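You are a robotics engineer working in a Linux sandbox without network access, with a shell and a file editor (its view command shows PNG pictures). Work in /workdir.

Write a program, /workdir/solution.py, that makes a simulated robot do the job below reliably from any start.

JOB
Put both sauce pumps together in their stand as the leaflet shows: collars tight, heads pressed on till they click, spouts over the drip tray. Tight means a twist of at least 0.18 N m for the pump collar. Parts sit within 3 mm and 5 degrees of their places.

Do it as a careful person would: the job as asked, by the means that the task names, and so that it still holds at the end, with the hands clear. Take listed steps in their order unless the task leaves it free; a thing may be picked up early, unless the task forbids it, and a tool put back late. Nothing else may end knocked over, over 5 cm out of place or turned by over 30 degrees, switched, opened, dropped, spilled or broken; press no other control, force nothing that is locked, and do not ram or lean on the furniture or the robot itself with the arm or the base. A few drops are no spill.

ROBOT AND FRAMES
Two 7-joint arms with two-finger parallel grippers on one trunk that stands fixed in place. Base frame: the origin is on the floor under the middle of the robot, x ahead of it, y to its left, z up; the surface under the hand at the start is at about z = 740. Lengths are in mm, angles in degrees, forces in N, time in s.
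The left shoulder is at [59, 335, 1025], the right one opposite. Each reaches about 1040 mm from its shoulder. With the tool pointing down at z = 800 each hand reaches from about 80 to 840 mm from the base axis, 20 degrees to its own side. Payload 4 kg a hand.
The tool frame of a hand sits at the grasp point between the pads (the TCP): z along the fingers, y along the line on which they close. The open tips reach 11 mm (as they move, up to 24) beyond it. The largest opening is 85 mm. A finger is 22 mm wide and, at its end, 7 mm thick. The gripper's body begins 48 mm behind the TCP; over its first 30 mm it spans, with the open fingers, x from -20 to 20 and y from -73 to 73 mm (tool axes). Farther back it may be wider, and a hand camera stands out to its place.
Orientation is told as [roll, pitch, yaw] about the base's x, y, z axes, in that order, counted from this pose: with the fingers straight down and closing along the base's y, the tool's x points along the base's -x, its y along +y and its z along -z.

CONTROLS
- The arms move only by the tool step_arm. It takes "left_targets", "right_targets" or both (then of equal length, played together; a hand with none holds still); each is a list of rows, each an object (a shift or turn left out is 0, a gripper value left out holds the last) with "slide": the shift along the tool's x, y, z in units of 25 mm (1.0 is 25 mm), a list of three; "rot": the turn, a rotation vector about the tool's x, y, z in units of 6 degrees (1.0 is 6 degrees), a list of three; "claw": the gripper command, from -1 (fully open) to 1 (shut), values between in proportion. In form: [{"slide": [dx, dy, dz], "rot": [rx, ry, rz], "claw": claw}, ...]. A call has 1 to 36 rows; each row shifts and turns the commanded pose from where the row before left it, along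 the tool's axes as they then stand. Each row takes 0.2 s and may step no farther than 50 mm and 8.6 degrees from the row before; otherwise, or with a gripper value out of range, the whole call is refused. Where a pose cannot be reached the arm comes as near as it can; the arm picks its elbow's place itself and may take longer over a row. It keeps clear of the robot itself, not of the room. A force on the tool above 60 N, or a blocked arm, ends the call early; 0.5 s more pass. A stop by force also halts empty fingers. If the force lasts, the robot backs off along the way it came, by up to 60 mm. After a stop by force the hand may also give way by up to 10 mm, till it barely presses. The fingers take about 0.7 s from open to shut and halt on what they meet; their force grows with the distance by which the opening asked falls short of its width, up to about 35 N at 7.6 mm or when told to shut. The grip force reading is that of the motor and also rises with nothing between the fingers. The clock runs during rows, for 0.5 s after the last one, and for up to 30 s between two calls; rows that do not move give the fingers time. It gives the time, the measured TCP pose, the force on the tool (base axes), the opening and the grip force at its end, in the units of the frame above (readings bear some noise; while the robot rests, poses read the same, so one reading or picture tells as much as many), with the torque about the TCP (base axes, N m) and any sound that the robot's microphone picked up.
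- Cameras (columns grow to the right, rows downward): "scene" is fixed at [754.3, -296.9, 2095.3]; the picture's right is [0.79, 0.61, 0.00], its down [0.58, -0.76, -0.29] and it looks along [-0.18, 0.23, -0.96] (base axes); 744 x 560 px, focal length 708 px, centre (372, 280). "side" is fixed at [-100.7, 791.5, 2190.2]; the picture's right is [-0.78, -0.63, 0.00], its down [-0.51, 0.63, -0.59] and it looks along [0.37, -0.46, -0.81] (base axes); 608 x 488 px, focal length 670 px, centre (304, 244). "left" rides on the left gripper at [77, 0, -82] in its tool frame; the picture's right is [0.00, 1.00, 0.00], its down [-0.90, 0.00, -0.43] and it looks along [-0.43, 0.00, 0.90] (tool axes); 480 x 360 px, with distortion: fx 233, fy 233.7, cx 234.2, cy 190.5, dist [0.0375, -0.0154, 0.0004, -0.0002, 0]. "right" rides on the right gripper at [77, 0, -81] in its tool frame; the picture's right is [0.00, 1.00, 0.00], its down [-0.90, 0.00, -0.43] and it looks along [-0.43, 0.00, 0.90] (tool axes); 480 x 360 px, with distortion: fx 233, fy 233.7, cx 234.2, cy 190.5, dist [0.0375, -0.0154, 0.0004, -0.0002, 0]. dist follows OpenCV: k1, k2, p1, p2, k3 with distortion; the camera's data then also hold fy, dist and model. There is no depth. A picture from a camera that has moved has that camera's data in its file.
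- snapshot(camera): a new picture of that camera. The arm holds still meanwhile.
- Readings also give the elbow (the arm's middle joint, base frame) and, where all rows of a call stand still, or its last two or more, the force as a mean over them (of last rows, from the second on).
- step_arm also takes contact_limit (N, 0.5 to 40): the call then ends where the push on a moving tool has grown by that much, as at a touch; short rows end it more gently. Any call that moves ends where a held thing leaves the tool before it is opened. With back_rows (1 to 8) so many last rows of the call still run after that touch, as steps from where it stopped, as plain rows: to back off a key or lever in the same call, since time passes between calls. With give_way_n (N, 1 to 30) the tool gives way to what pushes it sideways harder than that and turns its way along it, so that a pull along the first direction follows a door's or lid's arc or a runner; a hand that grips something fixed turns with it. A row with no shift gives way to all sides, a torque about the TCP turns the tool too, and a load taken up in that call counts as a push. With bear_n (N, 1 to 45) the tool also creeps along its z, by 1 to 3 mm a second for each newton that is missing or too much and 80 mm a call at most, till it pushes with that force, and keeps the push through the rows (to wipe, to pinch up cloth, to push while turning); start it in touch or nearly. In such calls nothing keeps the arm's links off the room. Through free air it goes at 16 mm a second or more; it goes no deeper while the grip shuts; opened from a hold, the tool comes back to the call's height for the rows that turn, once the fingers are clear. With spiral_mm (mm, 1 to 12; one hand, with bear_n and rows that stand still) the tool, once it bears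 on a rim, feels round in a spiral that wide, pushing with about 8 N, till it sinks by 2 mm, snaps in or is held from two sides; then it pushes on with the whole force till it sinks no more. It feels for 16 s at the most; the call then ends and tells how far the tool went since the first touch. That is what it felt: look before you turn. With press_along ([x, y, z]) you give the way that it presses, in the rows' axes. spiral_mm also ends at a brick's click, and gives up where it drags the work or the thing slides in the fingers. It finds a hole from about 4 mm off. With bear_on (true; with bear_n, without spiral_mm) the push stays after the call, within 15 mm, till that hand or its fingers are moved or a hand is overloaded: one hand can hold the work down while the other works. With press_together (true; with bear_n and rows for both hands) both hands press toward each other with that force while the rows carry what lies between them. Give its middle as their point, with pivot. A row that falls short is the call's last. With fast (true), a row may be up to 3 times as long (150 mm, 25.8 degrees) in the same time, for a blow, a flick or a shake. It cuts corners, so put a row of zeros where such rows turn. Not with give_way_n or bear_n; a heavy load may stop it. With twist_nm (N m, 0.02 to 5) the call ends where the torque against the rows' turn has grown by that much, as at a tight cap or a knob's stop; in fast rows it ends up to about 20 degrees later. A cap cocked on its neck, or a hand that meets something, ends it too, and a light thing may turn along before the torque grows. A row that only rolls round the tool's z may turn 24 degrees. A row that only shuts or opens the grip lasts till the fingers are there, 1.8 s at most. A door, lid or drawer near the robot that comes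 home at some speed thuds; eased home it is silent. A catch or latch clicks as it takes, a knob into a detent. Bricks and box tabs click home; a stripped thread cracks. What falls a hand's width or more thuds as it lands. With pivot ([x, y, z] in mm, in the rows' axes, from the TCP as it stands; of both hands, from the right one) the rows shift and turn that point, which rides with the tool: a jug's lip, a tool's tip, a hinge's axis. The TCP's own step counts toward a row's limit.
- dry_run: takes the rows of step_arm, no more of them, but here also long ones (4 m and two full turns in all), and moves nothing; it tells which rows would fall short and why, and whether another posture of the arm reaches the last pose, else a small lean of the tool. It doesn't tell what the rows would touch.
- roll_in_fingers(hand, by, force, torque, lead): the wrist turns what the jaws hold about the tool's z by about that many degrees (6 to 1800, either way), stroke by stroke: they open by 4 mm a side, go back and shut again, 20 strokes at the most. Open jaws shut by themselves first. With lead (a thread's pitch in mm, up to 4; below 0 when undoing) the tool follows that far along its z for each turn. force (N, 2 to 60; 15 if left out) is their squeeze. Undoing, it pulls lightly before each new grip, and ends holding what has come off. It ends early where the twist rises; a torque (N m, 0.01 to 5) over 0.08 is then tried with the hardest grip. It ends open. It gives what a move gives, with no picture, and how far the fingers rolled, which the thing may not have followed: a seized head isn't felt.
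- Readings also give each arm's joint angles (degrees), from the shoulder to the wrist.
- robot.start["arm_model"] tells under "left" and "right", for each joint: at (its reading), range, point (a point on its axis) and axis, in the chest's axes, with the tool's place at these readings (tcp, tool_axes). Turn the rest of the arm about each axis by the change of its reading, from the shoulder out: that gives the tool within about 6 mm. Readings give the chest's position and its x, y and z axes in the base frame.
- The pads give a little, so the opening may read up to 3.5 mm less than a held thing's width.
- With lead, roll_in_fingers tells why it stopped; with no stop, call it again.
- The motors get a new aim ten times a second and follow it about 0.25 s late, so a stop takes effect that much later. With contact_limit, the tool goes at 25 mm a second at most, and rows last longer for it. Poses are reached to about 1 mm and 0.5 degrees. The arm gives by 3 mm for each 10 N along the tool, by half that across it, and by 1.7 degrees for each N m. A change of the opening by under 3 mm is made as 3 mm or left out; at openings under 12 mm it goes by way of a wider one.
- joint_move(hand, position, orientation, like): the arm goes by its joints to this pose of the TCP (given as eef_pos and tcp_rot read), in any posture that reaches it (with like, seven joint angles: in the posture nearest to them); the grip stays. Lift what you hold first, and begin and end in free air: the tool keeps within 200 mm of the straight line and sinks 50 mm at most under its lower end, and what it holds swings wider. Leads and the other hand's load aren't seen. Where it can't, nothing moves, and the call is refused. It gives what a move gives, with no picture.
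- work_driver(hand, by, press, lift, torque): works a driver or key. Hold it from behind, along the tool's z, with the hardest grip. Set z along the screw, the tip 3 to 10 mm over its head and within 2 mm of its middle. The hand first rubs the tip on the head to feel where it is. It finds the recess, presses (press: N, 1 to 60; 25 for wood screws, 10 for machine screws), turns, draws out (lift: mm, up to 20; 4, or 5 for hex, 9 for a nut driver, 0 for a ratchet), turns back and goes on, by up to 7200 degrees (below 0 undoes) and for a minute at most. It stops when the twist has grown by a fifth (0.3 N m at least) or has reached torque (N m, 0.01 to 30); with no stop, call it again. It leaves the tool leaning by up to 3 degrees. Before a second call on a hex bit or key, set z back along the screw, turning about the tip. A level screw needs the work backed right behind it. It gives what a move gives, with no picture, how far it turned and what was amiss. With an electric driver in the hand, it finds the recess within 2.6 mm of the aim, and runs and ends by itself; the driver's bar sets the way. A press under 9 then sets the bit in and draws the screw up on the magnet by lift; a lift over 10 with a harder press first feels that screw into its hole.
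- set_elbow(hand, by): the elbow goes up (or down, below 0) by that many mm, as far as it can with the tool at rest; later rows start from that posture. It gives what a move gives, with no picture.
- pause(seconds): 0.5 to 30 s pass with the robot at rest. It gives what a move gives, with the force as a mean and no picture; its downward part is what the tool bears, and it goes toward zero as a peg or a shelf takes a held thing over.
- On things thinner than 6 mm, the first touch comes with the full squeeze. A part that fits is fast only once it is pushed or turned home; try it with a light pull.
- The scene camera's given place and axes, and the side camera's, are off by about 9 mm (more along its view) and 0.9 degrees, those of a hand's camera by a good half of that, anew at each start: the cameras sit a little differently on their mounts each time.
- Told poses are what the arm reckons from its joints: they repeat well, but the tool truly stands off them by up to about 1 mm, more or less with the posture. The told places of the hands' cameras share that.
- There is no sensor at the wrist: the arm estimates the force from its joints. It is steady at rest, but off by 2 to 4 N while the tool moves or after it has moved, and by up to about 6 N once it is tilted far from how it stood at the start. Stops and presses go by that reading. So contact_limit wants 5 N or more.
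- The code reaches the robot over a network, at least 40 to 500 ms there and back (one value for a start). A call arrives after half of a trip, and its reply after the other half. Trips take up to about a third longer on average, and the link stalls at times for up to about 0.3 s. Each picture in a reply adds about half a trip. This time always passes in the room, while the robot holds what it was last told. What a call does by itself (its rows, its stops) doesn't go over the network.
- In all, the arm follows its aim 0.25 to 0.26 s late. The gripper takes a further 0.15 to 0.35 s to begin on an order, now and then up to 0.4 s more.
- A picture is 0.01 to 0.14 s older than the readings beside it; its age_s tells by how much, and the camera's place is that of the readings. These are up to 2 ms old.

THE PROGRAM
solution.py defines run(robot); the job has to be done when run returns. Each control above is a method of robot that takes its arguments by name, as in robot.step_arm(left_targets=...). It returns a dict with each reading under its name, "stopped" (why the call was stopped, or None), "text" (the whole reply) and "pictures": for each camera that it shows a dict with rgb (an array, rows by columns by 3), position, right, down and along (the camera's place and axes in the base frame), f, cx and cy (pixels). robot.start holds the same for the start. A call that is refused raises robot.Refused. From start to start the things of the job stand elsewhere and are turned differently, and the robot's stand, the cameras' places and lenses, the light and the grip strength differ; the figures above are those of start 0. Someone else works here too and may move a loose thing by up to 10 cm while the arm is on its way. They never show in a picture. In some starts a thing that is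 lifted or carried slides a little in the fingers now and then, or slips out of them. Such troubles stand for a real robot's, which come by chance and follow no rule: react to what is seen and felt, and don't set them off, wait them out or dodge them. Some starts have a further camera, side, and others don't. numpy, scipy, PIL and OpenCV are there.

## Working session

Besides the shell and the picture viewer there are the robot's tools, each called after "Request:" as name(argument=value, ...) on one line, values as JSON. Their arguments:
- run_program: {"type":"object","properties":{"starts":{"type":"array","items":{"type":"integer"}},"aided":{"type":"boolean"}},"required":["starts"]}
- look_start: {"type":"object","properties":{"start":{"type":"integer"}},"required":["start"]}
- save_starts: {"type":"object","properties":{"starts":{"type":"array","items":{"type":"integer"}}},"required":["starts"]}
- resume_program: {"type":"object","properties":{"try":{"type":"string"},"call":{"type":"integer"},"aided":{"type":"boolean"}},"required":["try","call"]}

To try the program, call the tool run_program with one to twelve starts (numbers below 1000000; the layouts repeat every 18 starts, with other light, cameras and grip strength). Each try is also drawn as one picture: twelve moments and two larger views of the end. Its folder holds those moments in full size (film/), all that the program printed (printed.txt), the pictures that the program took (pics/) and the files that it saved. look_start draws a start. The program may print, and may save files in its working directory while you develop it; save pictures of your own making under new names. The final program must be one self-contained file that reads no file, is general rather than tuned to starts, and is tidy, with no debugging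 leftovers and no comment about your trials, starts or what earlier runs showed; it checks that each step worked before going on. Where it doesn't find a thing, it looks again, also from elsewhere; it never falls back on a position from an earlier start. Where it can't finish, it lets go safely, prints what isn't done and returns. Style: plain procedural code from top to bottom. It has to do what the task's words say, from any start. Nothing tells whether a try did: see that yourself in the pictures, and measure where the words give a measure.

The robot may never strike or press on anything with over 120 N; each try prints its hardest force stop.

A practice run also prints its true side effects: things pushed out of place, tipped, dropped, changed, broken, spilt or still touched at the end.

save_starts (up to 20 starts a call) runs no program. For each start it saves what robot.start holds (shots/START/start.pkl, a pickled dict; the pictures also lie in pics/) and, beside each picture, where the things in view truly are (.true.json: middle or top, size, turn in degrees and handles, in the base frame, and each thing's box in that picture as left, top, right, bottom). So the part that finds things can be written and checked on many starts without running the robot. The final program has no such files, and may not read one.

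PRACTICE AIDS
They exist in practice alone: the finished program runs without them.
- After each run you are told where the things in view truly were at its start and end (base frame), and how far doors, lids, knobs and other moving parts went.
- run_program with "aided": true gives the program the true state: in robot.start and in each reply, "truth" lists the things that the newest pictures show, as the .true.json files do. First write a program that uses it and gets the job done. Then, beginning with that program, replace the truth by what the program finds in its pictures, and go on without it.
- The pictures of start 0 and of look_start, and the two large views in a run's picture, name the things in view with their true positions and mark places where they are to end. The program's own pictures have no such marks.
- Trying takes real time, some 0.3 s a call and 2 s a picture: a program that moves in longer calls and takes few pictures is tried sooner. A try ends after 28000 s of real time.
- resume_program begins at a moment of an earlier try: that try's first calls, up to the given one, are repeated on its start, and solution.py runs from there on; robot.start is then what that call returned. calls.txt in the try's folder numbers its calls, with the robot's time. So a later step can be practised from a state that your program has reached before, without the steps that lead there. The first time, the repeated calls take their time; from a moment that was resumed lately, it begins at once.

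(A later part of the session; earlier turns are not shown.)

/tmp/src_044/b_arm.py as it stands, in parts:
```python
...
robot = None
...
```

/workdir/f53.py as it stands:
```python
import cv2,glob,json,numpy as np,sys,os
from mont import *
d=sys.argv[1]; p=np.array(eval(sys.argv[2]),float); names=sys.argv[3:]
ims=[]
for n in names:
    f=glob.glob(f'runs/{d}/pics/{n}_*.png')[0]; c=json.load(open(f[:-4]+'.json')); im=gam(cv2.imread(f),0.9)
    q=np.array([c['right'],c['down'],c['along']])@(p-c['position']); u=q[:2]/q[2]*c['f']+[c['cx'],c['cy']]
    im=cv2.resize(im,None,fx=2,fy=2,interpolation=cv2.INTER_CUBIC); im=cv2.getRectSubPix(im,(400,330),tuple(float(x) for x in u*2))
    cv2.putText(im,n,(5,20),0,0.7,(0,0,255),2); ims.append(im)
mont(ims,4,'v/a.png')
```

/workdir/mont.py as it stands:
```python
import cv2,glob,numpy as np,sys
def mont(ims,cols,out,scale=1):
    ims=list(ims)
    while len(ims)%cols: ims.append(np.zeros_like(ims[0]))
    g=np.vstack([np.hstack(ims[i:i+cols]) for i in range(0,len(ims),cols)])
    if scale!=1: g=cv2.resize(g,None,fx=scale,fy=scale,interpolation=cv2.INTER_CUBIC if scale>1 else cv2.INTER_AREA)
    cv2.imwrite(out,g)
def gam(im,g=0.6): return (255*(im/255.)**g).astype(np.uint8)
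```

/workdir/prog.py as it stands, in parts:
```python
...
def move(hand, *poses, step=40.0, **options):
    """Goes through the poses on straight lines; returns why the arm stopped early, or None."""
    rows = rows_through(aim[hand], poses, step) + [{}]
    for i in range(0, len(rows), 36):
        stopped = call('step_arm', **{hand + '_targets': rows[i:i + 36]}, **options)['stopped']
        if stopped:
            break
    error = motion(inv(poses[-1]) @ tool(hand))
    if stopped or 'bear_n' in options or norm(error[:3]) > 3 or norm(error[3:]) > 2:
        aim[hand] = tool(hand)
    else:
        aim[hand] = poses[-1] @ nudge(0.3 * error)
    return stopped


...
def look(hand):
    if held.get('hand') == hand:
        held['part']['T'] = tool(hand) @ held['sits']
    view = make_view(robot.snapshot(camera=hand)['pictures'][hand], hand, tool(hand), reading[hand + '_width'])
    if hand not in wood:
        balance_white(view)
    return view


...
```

View /workdir/runs/044_start305/film.png

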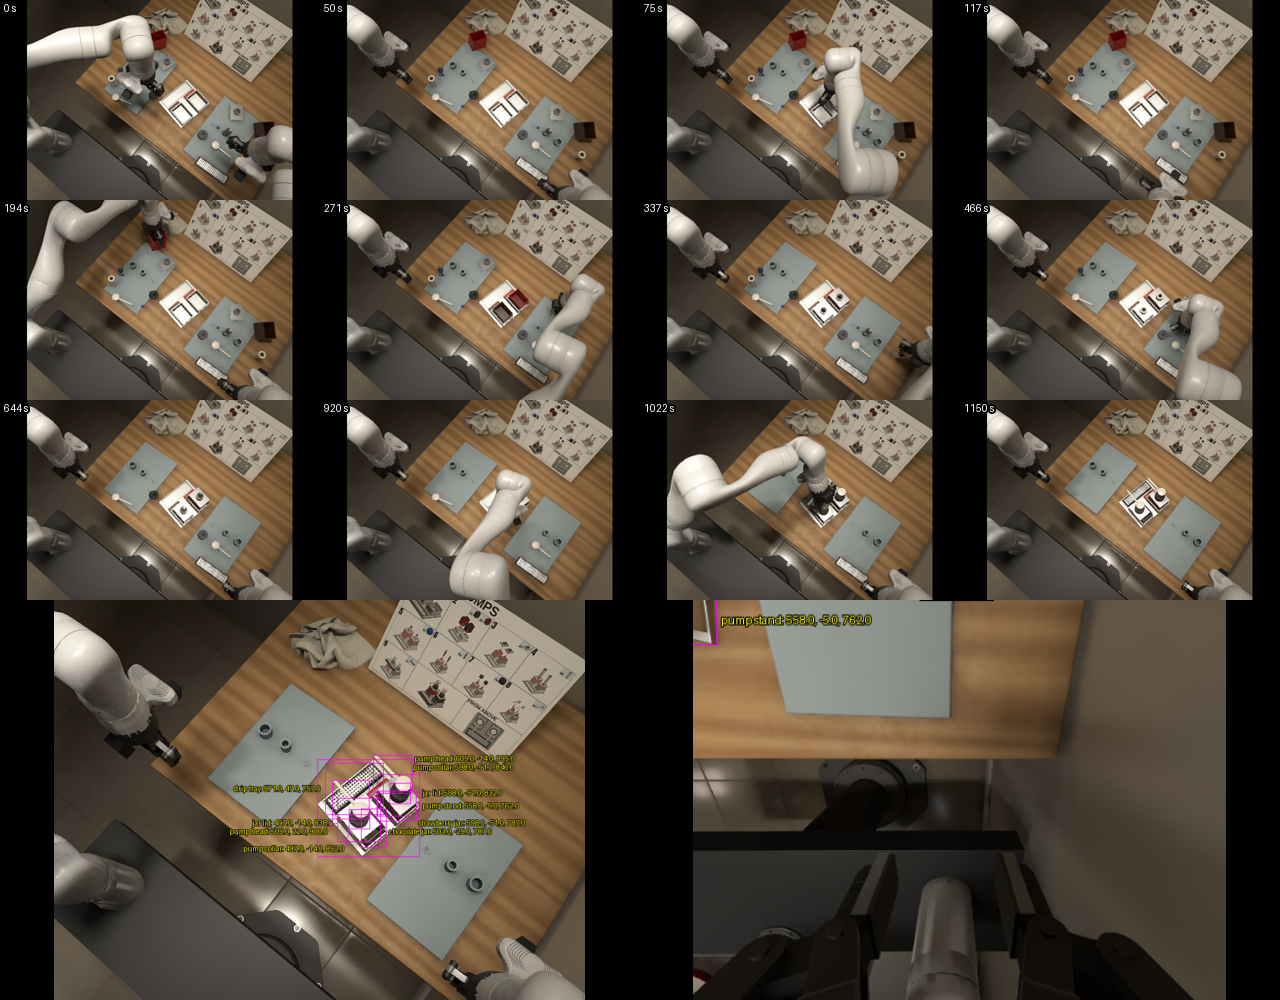

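```bash
cd /workdir && awk '{printf "%s:%s:%s  ", $1,$2,$4} NR%8==0{print ""}' runs/044_start305/calls.txt | sed 's/step_arm/mv/g; s/snapshot/PIC/g' | sed -n 8,60p; ls runs/044_start305/pics/*.png | xargs -n1 basename | tr '\n' ' '
```

```text
57:138.7:PIC  58:144.1:mv  59:144.8:PIC  60:147.8:mv  61:148.3:PIC  62:153.4:mv  63:153.9:PIC  64:156.7:mv  
65:157.4:PIC  66:181.8:dry_run  67:183.7:mv  68:187.9:mv  69:188.6:PIC  70:190.3:mv  71:190.9:PIC  72:194.2:mv  
73:196.8:mv  74:198.4:mv  75:202.5:mv  76:204.0:set_elbow  77:204.5:PIC  78:206.5:mv  79:208.3:mv  80:208.7:PIC  
81:212.3:mv  82:214.1:mv  83:215.6:mv  84:216.1:PIC  85:221.5:mv  86:222.1:dry_run  87:223.5:mv  88:227.3:mv  
89:228.9:set_elbow  90:229.4:PIC  91:231.2:mv  92:231.7:PIC  93:234.9:mv  94:237.5:mv  95:239.2:mv  96:243.7:mv  
97:244.3:PIC  98:246.3:mv  99:248.1:mv  100:248.6:PIC  101:252.2:mv  102:254.0:mv  103:255.5:mv  104:256.1:PIC  
105:257.4:dry_run  106:259.5:mv  107:262.7:mv  108:263.4:PIC  109:265.4:mv  110:265.9:PIC  111:269.2:mv  112:270.9:mv  
113:272.8:mv  114:276.1:mv  115:276.6:PIC  116:278.7:mv  117:280.1:mv  118:280.6:PIC  119:283.1:mv  120:284.9:mv  
121:286.4:mv  122:287.1:PIC  123:291.7:mv  124:292.3:dry_run  125:294.3:mv  126:298.8:mv  127:299.2:PIC  128:301.2:mv  
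129:301.7:PIC  130:304.9:mv  131:306.9:mv  132:308.8:mv  133:314.4:mv  134:314.9:PIC  135:316.9:mv  136:318.3:mv  
137:318.8:PIC  138:321.2:mv  139:323.1:mv  140:324.8:mv  141:325.3:PIC  142:331.0:mv  143:331.4:dry_run  144:333.4:mv  
145:336.6:mv  146:337.2:PIC  147:339.0:mv  148:339.5:PIC  149:342.8:mv  150:344.6:mv  151:346.4:mv  152:350.4:mv  
153:350.9:PIC  154:353.0:mv  155:354.4:mv  156:354.9:PIC  157:359.9:mv  158:361.6:mv  159:363.2:mv  160:363.8:PIC  
161:368.6:mv  162:369.1:dry_run  163:370.5:mv  164:373.1:mv  165:373.6:PIC  166:375.3:mv  167:375.9:PIC  168:379.2:mv  
169:381.2:mv  170:382.9:mv  171:387.0:mv  172:387.5:PIC  173:389.4:mv  174:390.8:mv  175:391.4:PIC  176:396.4:mv  
177:398.3:mv  178:399.9:mv  179:400.4:PIC  180:414.7:dry_run  181:416.4:mv  182:419.6:mv  183:420.1:PIC  184:422.2:mv  
185:422.7:PIC  186:425.9:mv  187:427.7:mv  188:429.3:mv  189:432.9:mv  190:433.4:PIC  191:435.7:mv  192:437.1:mv  
193:437.6:PIC  194:439.5:mv  195:441.3:mv  196:442.9:mv  197:445.2:mv  198:445.7:PIC  199:457.8:mv  200:458.3:dry_run  
201:460.0:mv  202:463.4:mv  203:463.9:PIC  204:466.0:mv  205:466.5:PIC  206:469.7:mv  207:471.5:mv  208:473.1:mv  
209:476.5:mv  210:477.0:PIC  211:478.9:mv  212:480.4:mv  213:480.9:PIC  214:482.8:mv  215:484.6:mv  216:486.2:mv  
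217:488.4:mv  218:488.9:PIC  219:491.4:mv  220:494.7:mv  221:495.4:PIC  222:498.4:mv  223:498.9:PIC  224:501.9:mv  
225:502.4:PIC  226:506.1:mv  227:509.3:mv  228:511.5:set_elbow  229:512.1:PIC  230:514.9:mv  231:515.4:PIC  232:520.4:mv  
233:520.9:PIC  234:523.8:mv  235:524.3:PIC  236:529.0:mv  237:531.2:mv  238:535.0:mv  239:535.5:PIC  240:538.6:mv  
241:539.1:PIC  242:542.2:mv  243:542.6:PIC  244:548.1:mv  245:548.6:PIC  246:551.5:mv  247:552.0:PIC  248:557.1:mv  
249:557.8:PIC  250:560.6:mv  251:561.2:PIC  252:566.6:mv  253:567.1:dry_run  254:569.3:mv  255:572.8:mv  256:573.3:PIC  
257:575.2:mv  258:575.9:PIC  259:579.2:mv  260:581.4:mv  261:583.0:mv  262:586.1:mv  263:586.6:PIC  264:588.6:mv  
265:590.0:mv  266:590.5:PIC  267:595.2:mv  268:597.2:mv  269:598.8:mv  270:599.3:PIC  271:603.8:mv  272:604.3:dry_run  
273:606.3:mv  274:609.1:mv  275:609.5:PIC  276:611.4:mv  277:611.9:PIC  278:615.3:mv  279:617.3:mv  280:618.9:mv  
281:623.0:mv  282:623.5:PIC  283:625.6:mv  284:627.2:mv  285:627.8:PIC  286:632.4:mv  287:634.2:mv  288:635.8:mv  
289:636.3:PIC  290:643.5:mv  291:644.0:dry_run  292:646.1:mv  293:649.5:mv  294:650.0:PIC  295:652.2:mv  296:652.8:PIC  
297:655.1:mv  298:658.7:mv  299:659.2:PIC  300:662.3:mv  301:662.8:PIC  302:666.0:mv  303:666.5:PIC  304:669.9:mv  
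305:673.1:mv  306:675.2:set_elbow  307:675.8:PIC  308:678.6:mv  309:679.2:PIC  310:684.3:mv  311:684.8:PIC  312:687.7:mv  
313:688.3:PIC  314:692.9:dry_run  315:695.1:mv  316:698.5:mv  317:701.6:mv  318:703.5:set_elbow  319:704.0:PIC  320:706.3:mv  
321:706.9:PIC  322:710.2:mv  323:712.5:mv  324:714.3:mv  325:718.5:mv  326:719.1:PIC  327:721.1:mv  328:722.5:mv  
329:722.9:PIC  330:727.2:mv  331:729.0:mv  332:730.6:mv  333:732.0:mv  334:733.8:mv  335:734.3:PIC  336:736.1:mv  
337:738.6:mv  338:808.1:roll_in_fingers  339:810.6:mv  340:812.2:mv  341:814.0:mv  342:815.5:mv  343:816.0:PIC  344:818.0:dry_run  
345:819.4:mv  346:823.8:mv  347:824.3:PIC  348:826.4:mv  349:827.0:PIC  350:830.2:mv  351:832.5:mv  352:834.3:mv  
353:838.5:mv  354:839.1:PIC  355:840.8:mv  356:842.2:mv  357:842.8:PIC  358:847.2:mv  359:849.1:mv  360:850.7:mv  
361:852.2:mv  362:854.0:mv  363:854.5:PIC  364:856.3:mv  365:858.9:mv  366:919.6:roll_in_fingers  367:922.2:mv  368:923.8:mv  
369:925.6:mv  370:927.2:mv  371:927.7:PIC  372:929.2:dry_run  373:930.9:mv  374:934.5:mv  375:935.0:PIC  376:937.1:mv  
377:937.6:PIC  378:940.9:mv  379:942.8:mv  380:944.4:mv  381:949.0:mv  382:952.8:mv  383:953.3:PIC  384:955.3:mv  
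385:956.6:mv  386:957.2:PIC  387:959.5:mv  388:962.1:mv  389:964.3:mv  390:966.0:mv  391:968.0:mv  392:969.8:mv  
393:970.3:PIC  394:973.5:mv  395:976.0:mv  396:978.6:mv  397:980.1:mv  398:980.6:PIC  399:985.8:mv  400:986.4:dry_run  
401:988.3:mv  402:992.7:mv  403:993.3:PIC  404:995.6:mv  405:996.2:PIC  406:999.3:mv  407:1001.4:mv  408:1003.1:mv  
409:1010.4:mv  410:1010.9:PIC  411:1012.9:mv  412:1014.3:mv  413:1014.8:PIC  414:1017.2:mv  415:1019.8:mv  416:1022.4:mv  
417:1025.0:mv  418:1026.4:mv  419:1026.9:PIC  420:1029.6:mv  421:1047.2:mv  422:1049.8:mv  423:1052.4:mv  424:1054.6:mv  
425:1056.1:mv  426:1058.2:mv  427:1062.4:mv  428:1062.9:PIC  429:1065.8:mv  430:1068.5:mv  431:1071.1:mv  432:1072.5:mv  
433:1073.1:PIC  434:1075.4:mv  435:1075.9:PIC  436:1082.6:mv  437:1083.1:PIC  438:1089.7:mv  439:1090.2:dry_run  440:1091.6:mv  
441:1095.0:mv  442:1098.0:mv  443:1098.5:PIC  444:1100.8:mv  445:1101.2:PIC  446:1104.5:mv  447:1106.7:mv  448:1108.3:mv  
449:1111.6:mv  450:1113.1:set_elbow  451:1115.5:mv  452:1116.0:PIC  453:1118.7:mv  454:1120.3:mv  455:1120.9:PIC  456:1123.1:mv  
457:1124.9:mv  458:1126.5:mv  459:1127.0:PIC  460:1129.0:mv  461:1133.1:mv  462:1136.3:mv  463:1137.8:set_elbow  464:1138.3:PIC  
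465:1140.3:mv  466:1142.5:mv  467:1143.9:set_elbow  468:1144.4:PIC  469:1149.9:mv  000_left.png 000_right.png 000_scene.png 000_side.png 008_left.png 010_left.png 013_left.png 016_left.png 020_left.png 024_right.png 027_right.png 033_right.png 040_right.png 046_right.png 049_right.png 051_right.png 056_right.png 059_right.png 063_right.png 065_right.png 070_left.png 073_left.png 075_left.png 078_left.png 080_left.png 083_left.png 085_left.png 090_left.png 092_left.png 099_left.png 103_left.png 108_left.png 115_right.png 117_right.png 123_right.png 126_right.png 130_right.png 135_right.png 137_right.png 143_right.png 146_right.png 151_right.png 156_left.png 158_left.png 164_left.png 168_left.png 172_left.png 178_right.png 180_right.png 185_right.png 189_right.png 193_right.png 199_left.png 201_left.png 206_left.png 209_left.png 214_left.png 219_left.png 221_left.png 226_left.png 229_left.png 235_left.png 240_right.png 242_right.png 248_right.png 251_right.png 256_right.png 260_right.png 262_right.png 264_right.png 268_right.png 270_right.png 273_right.png 275_right.png 279_left.png 281_left.png 283_left.png 286_left.png 288_left.png 290_left.png 292_left.png 297_right.png 299_right.png 305_right.png 308_right.png 312_right.png 317_left.png 320_left.png 325_left.png 328_left.png 332_left.png 338_right.png 340_right.png 343_right.png 345_right.png 347_right.png 351_right.png 354_right.png 356_right.png 358_right.png 364_right.png 366_right.png 372_right.png 375_right.png 381_right.png 390_right.png 394_right.png 396_right.png 401_right.png 404_right.png 411_right.png 420_right.png 424_right.png 426_right.png 432_right.png 435_right.png 443_right.png 448_right.png 453_left.png 455_left.png 460_left.png 463_left.png 470_left.png 479_left.png 484_left.png 486_left.png 489_left.png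 495_right.png 497_right.png 504_right.png 507_right.png 511_right.png 516_right.png 521_right.png 
```

```bash
cd /workdir && python3 f53.py 044_start305 "(503,-29,835)" 143 146 151 164 168 172 185 189 193 206 209 214 226 229 235 256
```

```text
(no output)
```

View /workdir/v/a.png

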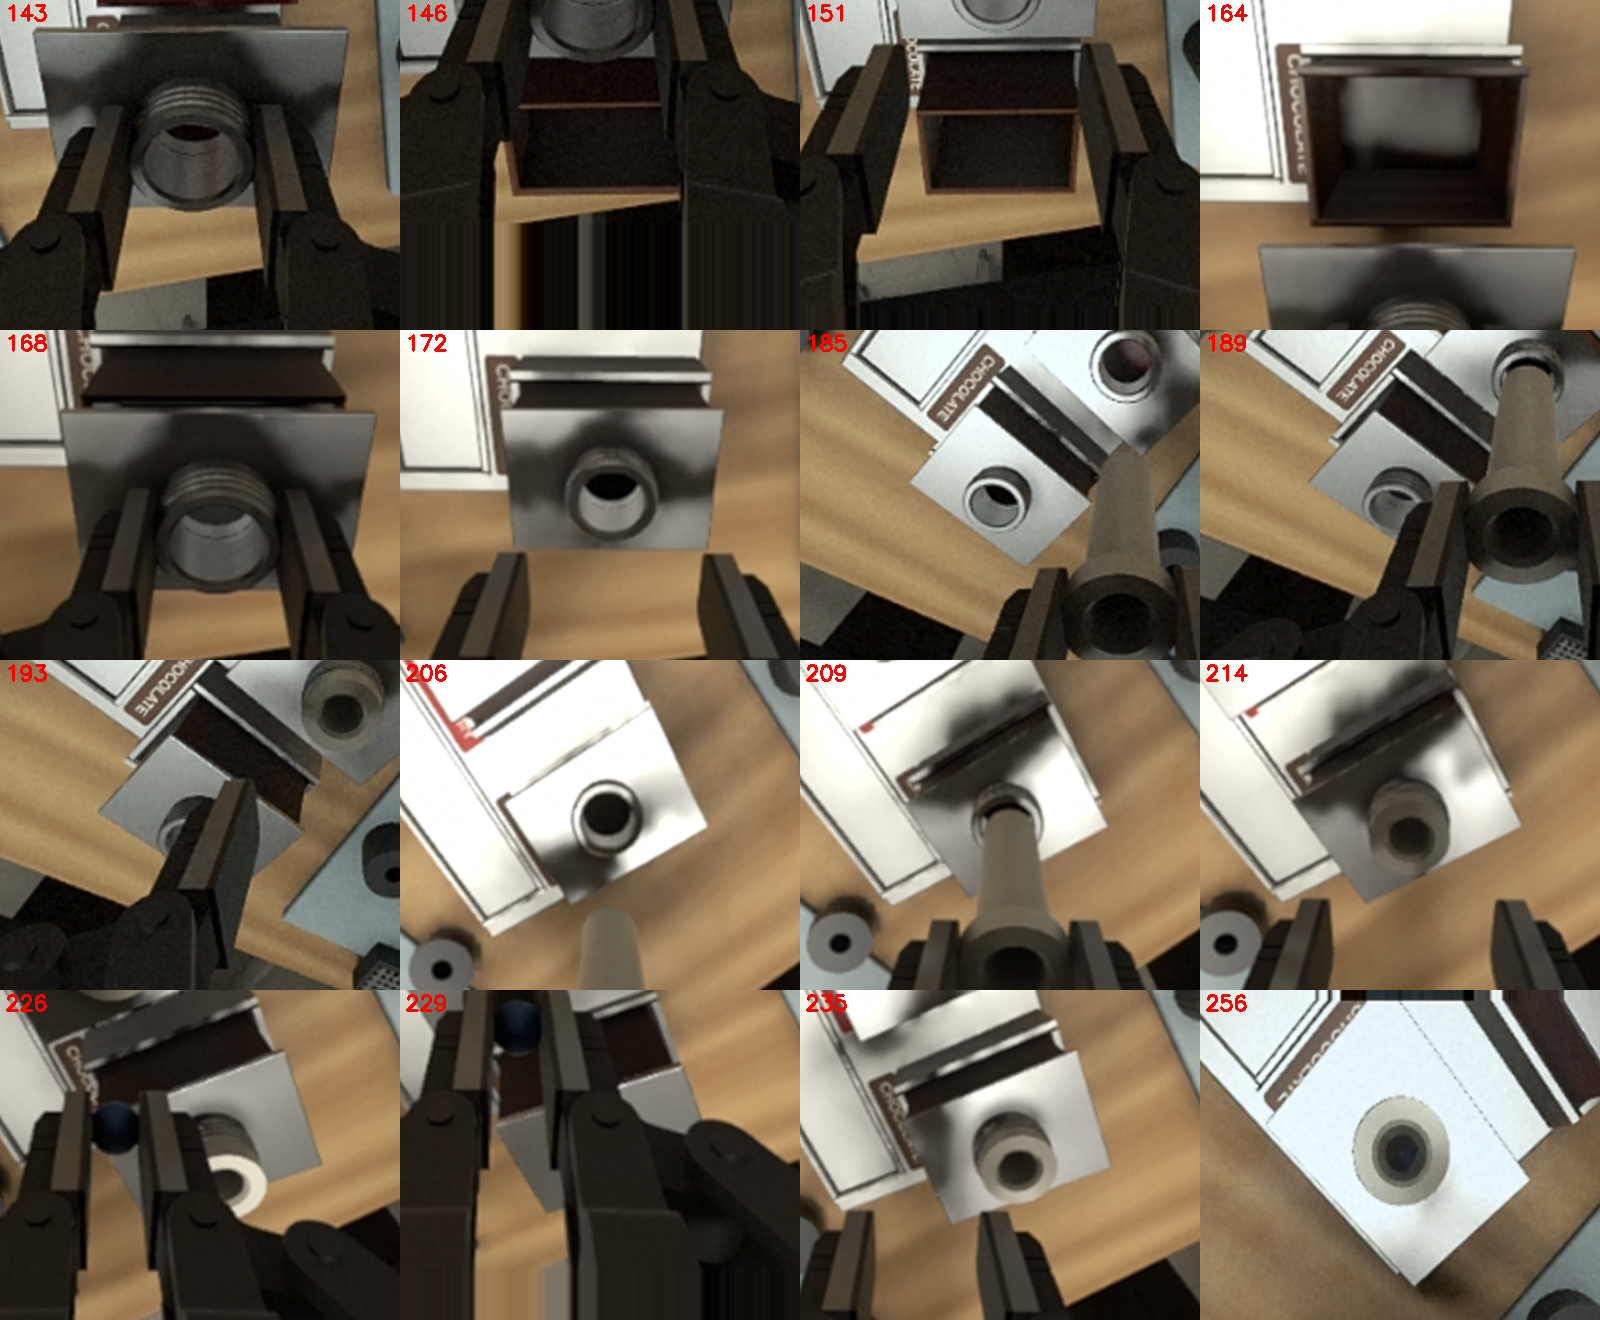

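```bash
cd /workdir && python3 f53.py 044_start305 "(503,-29,845)" 325 328 332 372 375 381 390 401 404 411 420 432 435 443 448 460 463 470 479 484
```

```text
(no output)
```

View /workdir/v/a.png

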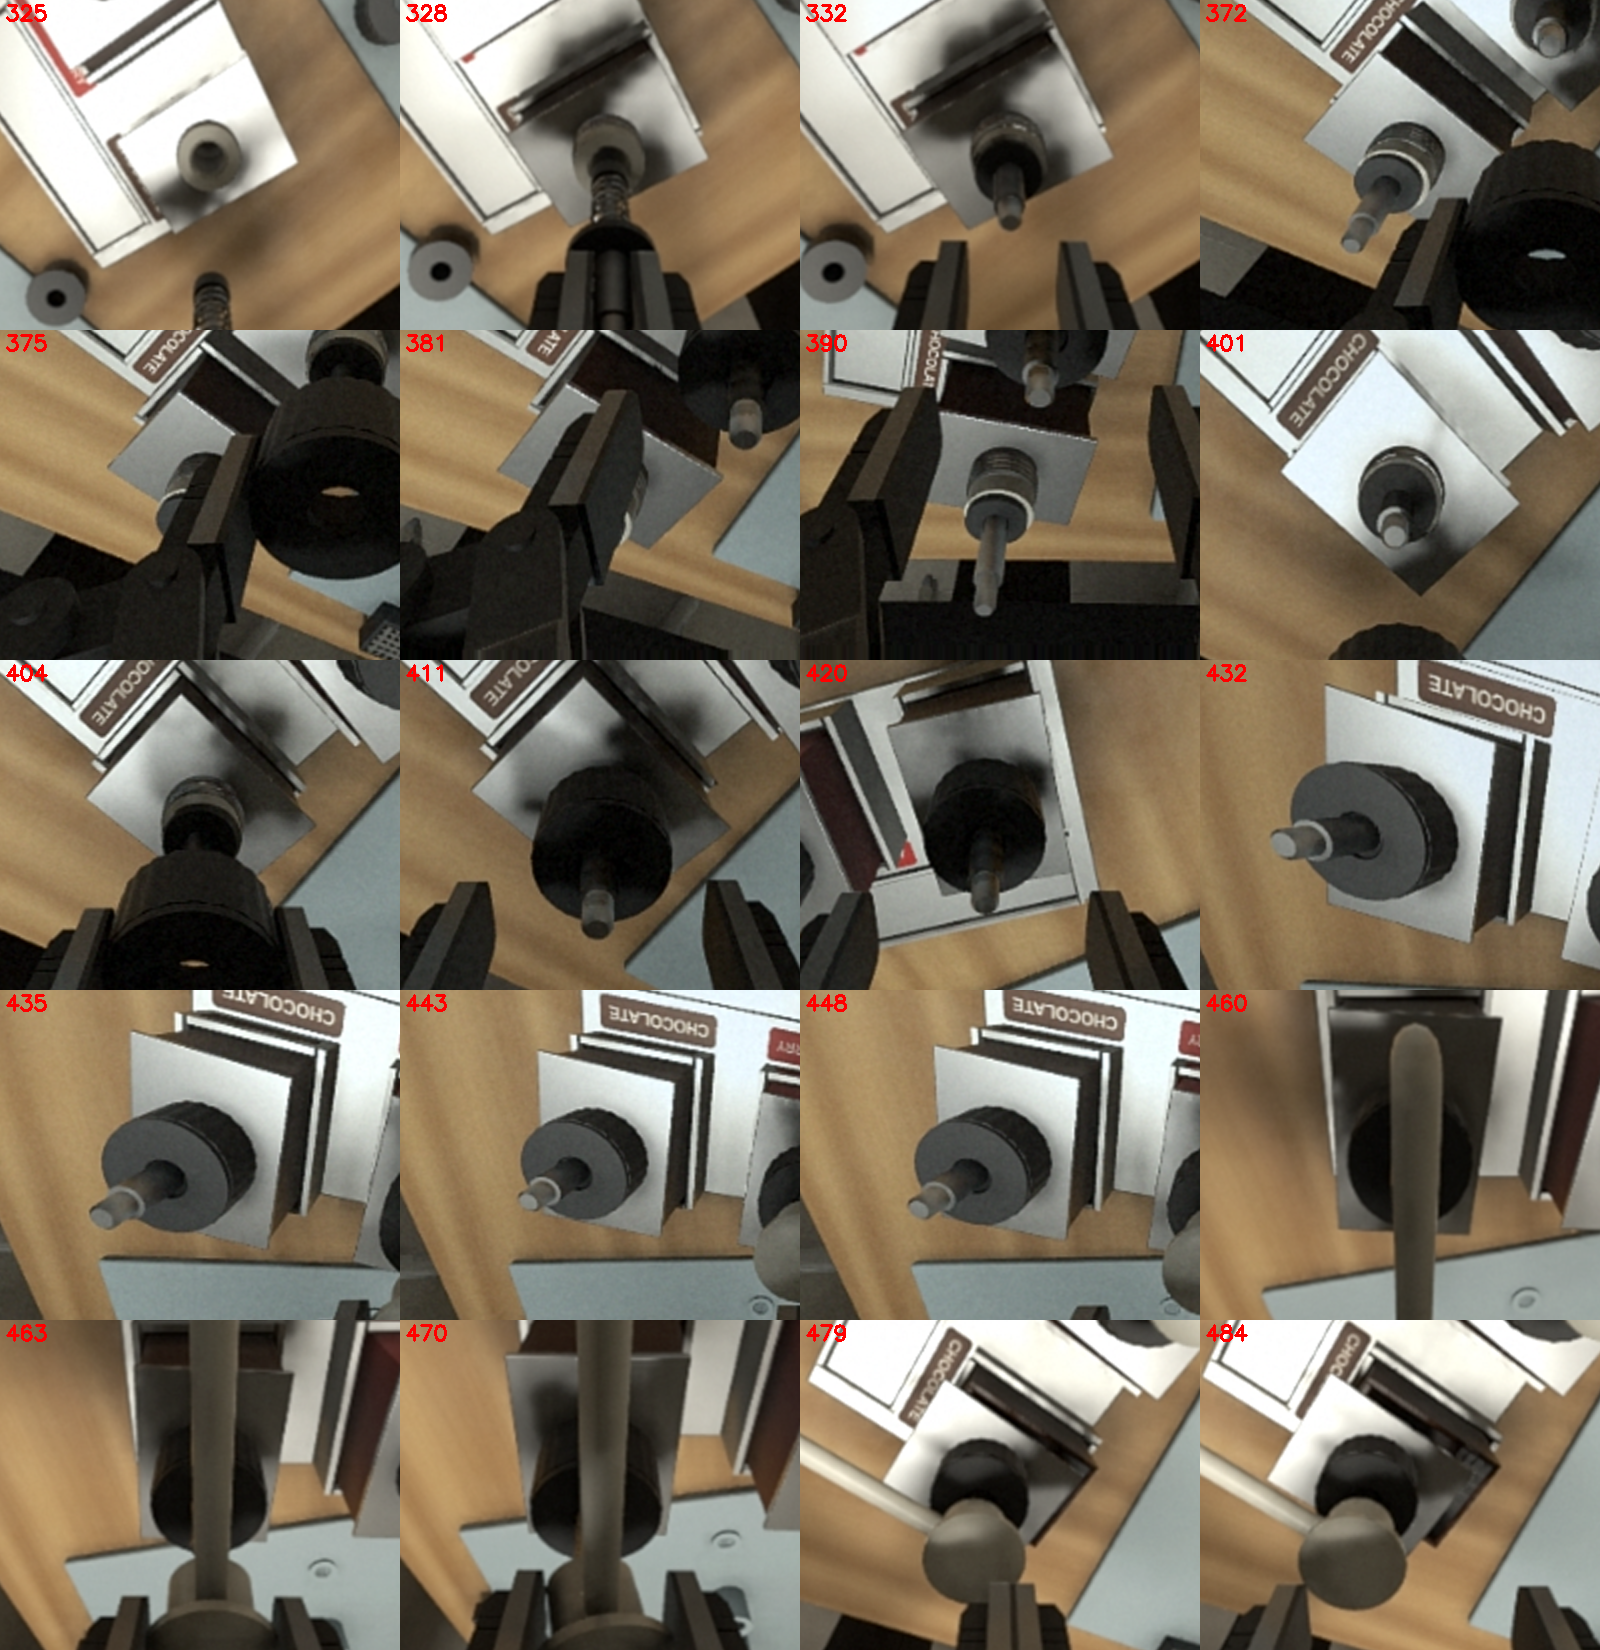

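```bash
cd /workdir && cat > solution.py <<'EOF'
import numpy as np, cv2
from scipy.spatial.transform import Rotation
def run(robot):
    s = robot.start
    print(s['text'])
    def down(r):
        R = Rotation.from_euler('xyz', r['left_tcp_rot'], degrees=True).as_matrix() @ np.diag([-1, 1, -1])
        return (-R[2, :]).tolist()
    r = s
    for f in (18, 24, 30):
        r = robot.step_arm(left_targets=[{}] * 8, press_along=down(r), bear_n=f)
        print(f, r['text'])
    robot.snapshot(camera='left')
    robot.snapshot(camera='side')
EOF
python3 - <<'EOF'
import cv2,numpy as np
from mont import *
ims=[gam(cv2.resize(cv2.imread(f'runs/044_start305/pics/{n}_left.png'),None,fx=1.6,fy=1.6,interpolation=cv2.INTER_CUBIC),0.7) for n in (455,460,463,470)]
mont(ims,2,'v/a.png')
EOF
cat src/b_arm.py | sed -n 1,127p
```

```text
# ---------------------------------------------------------------- arms

robot = None
reading = {}    # the newest readings
aim = {}        # the pose that each hand has been told to take
replies = []    # the text of every reply
bias = {hand: np.eye(4) for hand in HANDS}      # how each arm stands off its told poses
room = dict(clutter=np.zeros((0, 3)), wall=-480.0)      # till the room has been mapped, the wall is taken to be close


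def call(name, **arguments):
    reading.update(getattr(robot, name)(**arguments))
    replies.append(reading['text'])
    return reading


def tool(hand):
    T = shift(*reading[hand + '_eef_pos'])
    T[:3, :3] = Rotation.from_euler('xyz', reading[hand + '_tcp_rot'], degrees=True).as_matrix()
    return bias[hand] @ T @ DOWN


def forearm(hand, point, along):
    """Elbow, stretch of the arm and direction of the forearm, with the elbow up."""
    shoulder, wrist = SHOULDER[hand], point - WRIST * along
    stretch = norm(wrist - shoulder, axis=-1, keepdims=True)
    out = (wrist - shoulder) / stretch
    ahead = np.minimum((UPPER_ARM ** 2 - FOREARM ** 2 + stretch ** 2) / (2 * stretch), UPPER_ARM - 1)
    elbow = shoulder + ahead * out + np.sqrt(UPPER_ARM ** 2 - ahead ** 2) * unit(Z - out[..., 2:] * out)
    return elbow, stretch[..., 0], unit(wrist - elbow)


def wrist_roll(hand, T):
    direction = forearm(hand, T[..., :3, 3], T[..., :3, 2])[2]
    x, y = (direction * T[..., :3, 0]).sum(-1), (direction * T[..., :3, 1]).sum(-1)
    return (90 - np.degrees(np.arctan2(-x, y))) % 360 - 180


def pose_with_roll(hand, point, along, roll):
    hinge = unit(np.cross(forearm(hand, point, along)[2], along))
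    return frame(hinge, along, point) @ turn(Z, roll + 90)


def rows_through(start, poses, step=40.0, swing=8.0):
    rows = []
    for goal in poses:
        d = motion(inv(start) @ goal)
        count = int(max(1, np.ceil(norm(d[:3]) / step), np.ceil(norm(d[3:]) / swing)))
        for i in range(count):
            slide = d[:3] @ turn(d[3:], i / count)[:3, :3] / count
            rows.append({'slide': (slide / 25).tolist(), 'rot': (d[3:] / count / 6).tolist()})
        start = goal
    return rows


def move(hand, *poses, step=40.0, **options):
    """Goes through the poses on straight lines; returns why the arm stopped early, or None."""
    rows = rows_through(aim[hand], poses, step) + [{}]
    for i in range(0, len(rows), 36):
        stopped = call('step_arm', **{hand + '_targets': rows[i:i + 36]}, **options)['stopped']
        if stopped:
            break
    error = motion(inv(poses[-1]) @ tool(hand))
    if stopped or 'bear_n' in options or norm(error[:3]) > 3 or norm(error[3:]) > 2:
        aim[hand] = tool(hand)
    else:
        aim[hand] = poses[-1] @ nudge(0.3 * error)
    return stopped


def set_fingers(hand, width):
    call('step_arm', **{hand + '_targets': [{'claw': float(np.clip(1 - 2 * width / 85, -1, 1))}, {}]})
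    return reading[hand + '_width']


def at_least(values, limit):
    """The values along a way, raised to a line between the first and the last of them, each cut down to the limit."""
    return np.maximum(values, np.linspace(*np.minimum(values[[0, -1]], limit), len(values)))


def sweep(hand, start, goal, roll=None):
    """Poses on the way to a goal, turning the way round that the wrist allows; roll is its angle at the start.

    The way is nearly straight, but the wrist keeps away from the shoulder, stays bent and swivels evenly.
    """
    rolls = wrist_roll(hand, start), wrist_roll(hand, goal)
    if roll is not None:
        rolls = rolls[0] + 360 * round((roll - rolls[0]) / 360), rolls[1]
    count = int(2 + max(norm(goal[:3, 3] - start[:3, 3]) / 34, abs(rolls[1] - rolls[0]) / 6.5,
                        angle(start[:3, 2], goal[:3, 2]) / 5))
    alongs = unit(np.linspace(start[:3, 2], goal[:3, 2], count))
    wrists = np.linspace(start[:3, 3], goal[:3, 3], count) - WRIST * alongs
    x, y, _ = (wrists - SHOULDER[hand]).T
    wrists[:, 0] += np.sqrt((at_least(np.hypot(x, y), 300) ** 2 - y ** 2).clip(0)) - abs(x)
    ahead, sideways = forearm(hand, wrists, 0)[2], unit(np.cross(Z, wrists - SHOULDER[hand]))
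    down = np.cross(sideways, ahead)
    bends = np.radians(at_least(angle(ahead, alongs), 35))[:, None]
    swivels = np.linspace(*np.arctan2((alongs * sideways).sum(1), (alongs * down).sum(1))[[0, -1]], count)[:, None]
    alongs = np.cos(bends) * ahead + np.sin(bends) * (np.cos(swivels) * down + np.sin(swivels) * sideways)
    return [pose_with_roll(hand, *pose) for pose in zip(wrists + WRIST * alongs, alongs, np.linspace(*rolls, count))][1:]


def strain(hand, T):
    """How near each of the poses lies to the limits of the arm, and its elbow to the wall; infinite beyond them."""
    elbow, stretch, direction = forearm(hand, T[..., :3, 3], T[..., :3, 2])
    bend, roll = angle(direction, T[..., :3, 2]), abs(wrist_roll(hand, T))
    spare = elbow[..., 1] - room['wall'] - 60 * (1 + T[..., 2, 2])      # it strays farther when the hand leans
    over = np.array([(stretch - 680) / 25, (bend - 85) / 10, (35 - bend) / 12, (roll - 100) / 25, (100 - spare) / 15])
    within = (280 < stretch) & (stretch < 728) & (bend < 106) & (roll < 160) & (spare > 70)
    return np.where(within, (over.clip(0) ** 2).sum(0) + roll / 200, np.inf)


def in_reach(hand, poses):
    rows = rows_through(aim[hand], poses, 5000, 360)
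    try:
        return 'fall short' not in robot.dry_run(**{hand + '_targets': rows})['text']
    except robot.Refused:
        return False


def keep_elbow_up(hand):
    T = tool(hand)
    off = np.array(reading[hand + '_elbow']) - forearm(hand, T[:3, 3], T[:3, 2])[0]
    if norm(off) > 70 or off[1] * SIDE[hand] > (15 if reading[hand + '_elbow'][1] < -370 else 40):
        call('set_elbow', hand=hand, by=max(-off[2], 0) + 10)
        aim[hand] = tool(hand)
```

Request:
resume_program(try="044_start305", call=414, aided=true)

```text
start 305: the program ran to its end; ended at 1027 s after 5 calls; force stops 0; side effects: pump head0 is still touched; picture: runs/045_start305/film.png
truly, at the start (base frame, mm): pump stand middle [558.0, -5.0, 762.0], turned 167.0 degrees; strawberry jar middle [729.0, 289.0, 786.0], turned 62.0 degrees; jar lid middle [674.0, 186.0, 762.0], turned -110.0 degrees; pump barrel middle [425.0, 316.0, 796.0], turned 93.0 degrees; valve ball middle [423.0, 142.0, 757.0], turned -103.0 degrees; pump plunger middle [489.0, 323.0, 801.0], turned 149.0 degrees; chocolate jar middle [661.0, -367.0, 786.0], turned -48.0 degrees; jar lid middle [669.0, -227.0, 762.0], turned -58.0 degrees; pump barrel middle [551.0, -399.0, 786.0], turned -32.0 degrees; valve ball middle [555.0, -199.0, 757.0], turned -24.0 degrees; pump plunger middle [554.0, -239.0, 801.0], turned -91.0 degrees; drip tray middle [381.0, -281.0, 759.0], turned -88.0 degrees; pump collar middle [498.0, 132.0, 761.0], turned 83.0 degrees; pump head middle [386.0, 232.0, 763.0], turned 14.0 degrees; pump collar middle [484.0, -161.0, 763.0], turned -11.0 degrees; pump head middle [478.0, -268.0, 763.0], turned -1.0 degrees
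truly, at the end (base frame, mm): pump stand middle [559.0, -5.0, 762.0], turned 167.0 degrees; strawberry jar middle [598.0, -51.0, 787.0], turned -14.0 degrees; jar lid middle [504.0, -31.0, 832.0], turned 166.0 degrees; pump plunger middle [504.0, -31.0, 842.0], turned 111.0 degrees; chocolate jar middle [504.0, -31.0, 787.0], turned -13.0 degrees; jar lid middle [598.0, -51.0, 832.0], turned -15.0 degrees; pump plunger middle [598.0, -50.0, 842.0], turned -77.0 degrees; drip tray middle [381.0, -281.0, 759.0], turned -88.0 degrees; pump collar middle [598.0, -51.0, 846.0], turned 18.0 degrees; pump head middle [514.0, 4.0, 898.0], turned 166.0 degrees; pump collar middle [504.0, -31.0, 846.0], turned -71.0 degrees; pump head middle [605.0, -14.0, 895.0], turned 168.0 degrees; pump parts board middle [539.0, -239.0, 759.0], turned -91.0 degrees; pump parts board middle [540.0, 245.0, 759.0], turned -90.0 degrees; pump leaflet middle [948.0, 3.0, 873.0], turned -93.0 degrees
t
18 time: 1019.8
left_eef_pos: [506.8, -23.6, 922.9]
left_tcp_rot: [0.4, -19.3, -103.5]
left_contact_force: [-2.5, 4.0, 17.2]
left_mean force: [-1.73, 3.93, 14.68]
left_torque: [-0.21, 0.44, -0.12]
left_width: 33.6
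left_grasp_force: 27.2
left_joint angles: [39.2, 37.7, 18.9, 80.9, -34.4, 63.1, -85.0]
left_elbow: [264.0, 171.0, 1356.0]
right_eef_pos: [332.5, -339.0, 1028.4]
right_tcp_rot: [0.0, 0.1, -179.8]
right_contact_force: [-2.0, 2.2, 2.1]
right_mean force: [-2.03, 2.19, 2.16]
right_torque: [-0.25, -0.24, -0.02]
right_width: 53.6
right_grasp_force: 0.1
right_joint angles: [1.2, -3.2, 3.2, 113.2, 0.2, 70.0, 2.2]
right_elbow: [37.0, -336.0, 1444.8]
left joints allow a turn about the tool's z of: [330.0, -100.0]
chest position: [-0.1, 0.2, 1024.8]
chest axes: [[1.0, 0.0, 0.0004], [0.0, 1.0, -0.0001], [-0.0004, 0.0001, 1.0]]
24 time: 1022.4
left_eef_pos: [507.2, -24.5, 920.7]
left_tcp_rot: [0.8, -19.5, -103.7]
left_contact_force: [-1.7, 2.5, 22.7]
left_mean force: [-2.12, 3.29, 21.93]
left_torque: [-0.1, 0.37, -0.17]
left_width: 34.0
left_grasp_force: 26.9
left_joint angles: [39.1, 37.7, 18.7, 81.4, -34.7, 62.3, -84.5]
left_elbow: [265.0, 170.9, 1356.1]
right_eef_pos: [332.4, -339.1, 1028.4]
right_tcp_rot: [0.0, 0.1, -179.8]
right_contact_force: [-2.0, 2.2, 2.2]
right_mean force: [-2.03, 2.19, 2.17]
right_torque: [-0.25, -0.24, -0.02]
right_width: 53.6
right_grasp_force: 0.1
right_joint angles: [1.2, -3.2, 3.2, 113.2, 0.2, 70.0, 2.2]
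right_elbow: [37.0, -336.0, 1444.8]
left joints allow a turn about the tool's z of: [330.0, -100.0]
chest position: [-0.2, 0.2, 1024.8]
chest axes: [[1.0, 0.0, 0.0004], [0.0, 1.0, -0.0001], [-0.0004, 0.0001, 1.0]]
30 time: 1025.0
left_eef_pos: [508.6, -25.6, 912.6]
left_tcp_rot: [1.5, -19.7, -103.8]
left_contact_force: [1.9, -1.1, 26.1]
left_mean force: [0.12, 1.22, 25.36]
left_torque: [-0.12, 0.44, -0.27]
left_width: 33.6
left_grasp_force: 26.2
left_joint angles: [39.0, 38.1, 18.3, 82.4, -35.4, 60.4, -83.5]
left_elbow: [267.2, 170.0, 1354.9]
right_eef_pos: [332.4, -339.1, 1028.4]
right_tcp_rot: [0.0, 0.1, -179.8]
right_contact_force: [-2.0, 2.2, 2.2]
right_mean force: [-2.06, 2.2, 2.18]
right_torque: [-0.26, -0.24, -0.02]
right_width: 53.6
right_grasp_force: 0.0
right_joint angles: [1.2, -3.2, 3.2, 113.2, 0.2, 70.0, 2.2]
right_elbow: [37.0, -336.0, 1444.8]
left joints allow a turn about the tool's z of: [330.0, -100.0]
chest position: [-0.2, 0.1, 1024.8]
chest axes: [[1.0, 0.0, 0.0005], [0.0, 1.0, 0.0], [-0.0005, 0.0, 1.0]]
```

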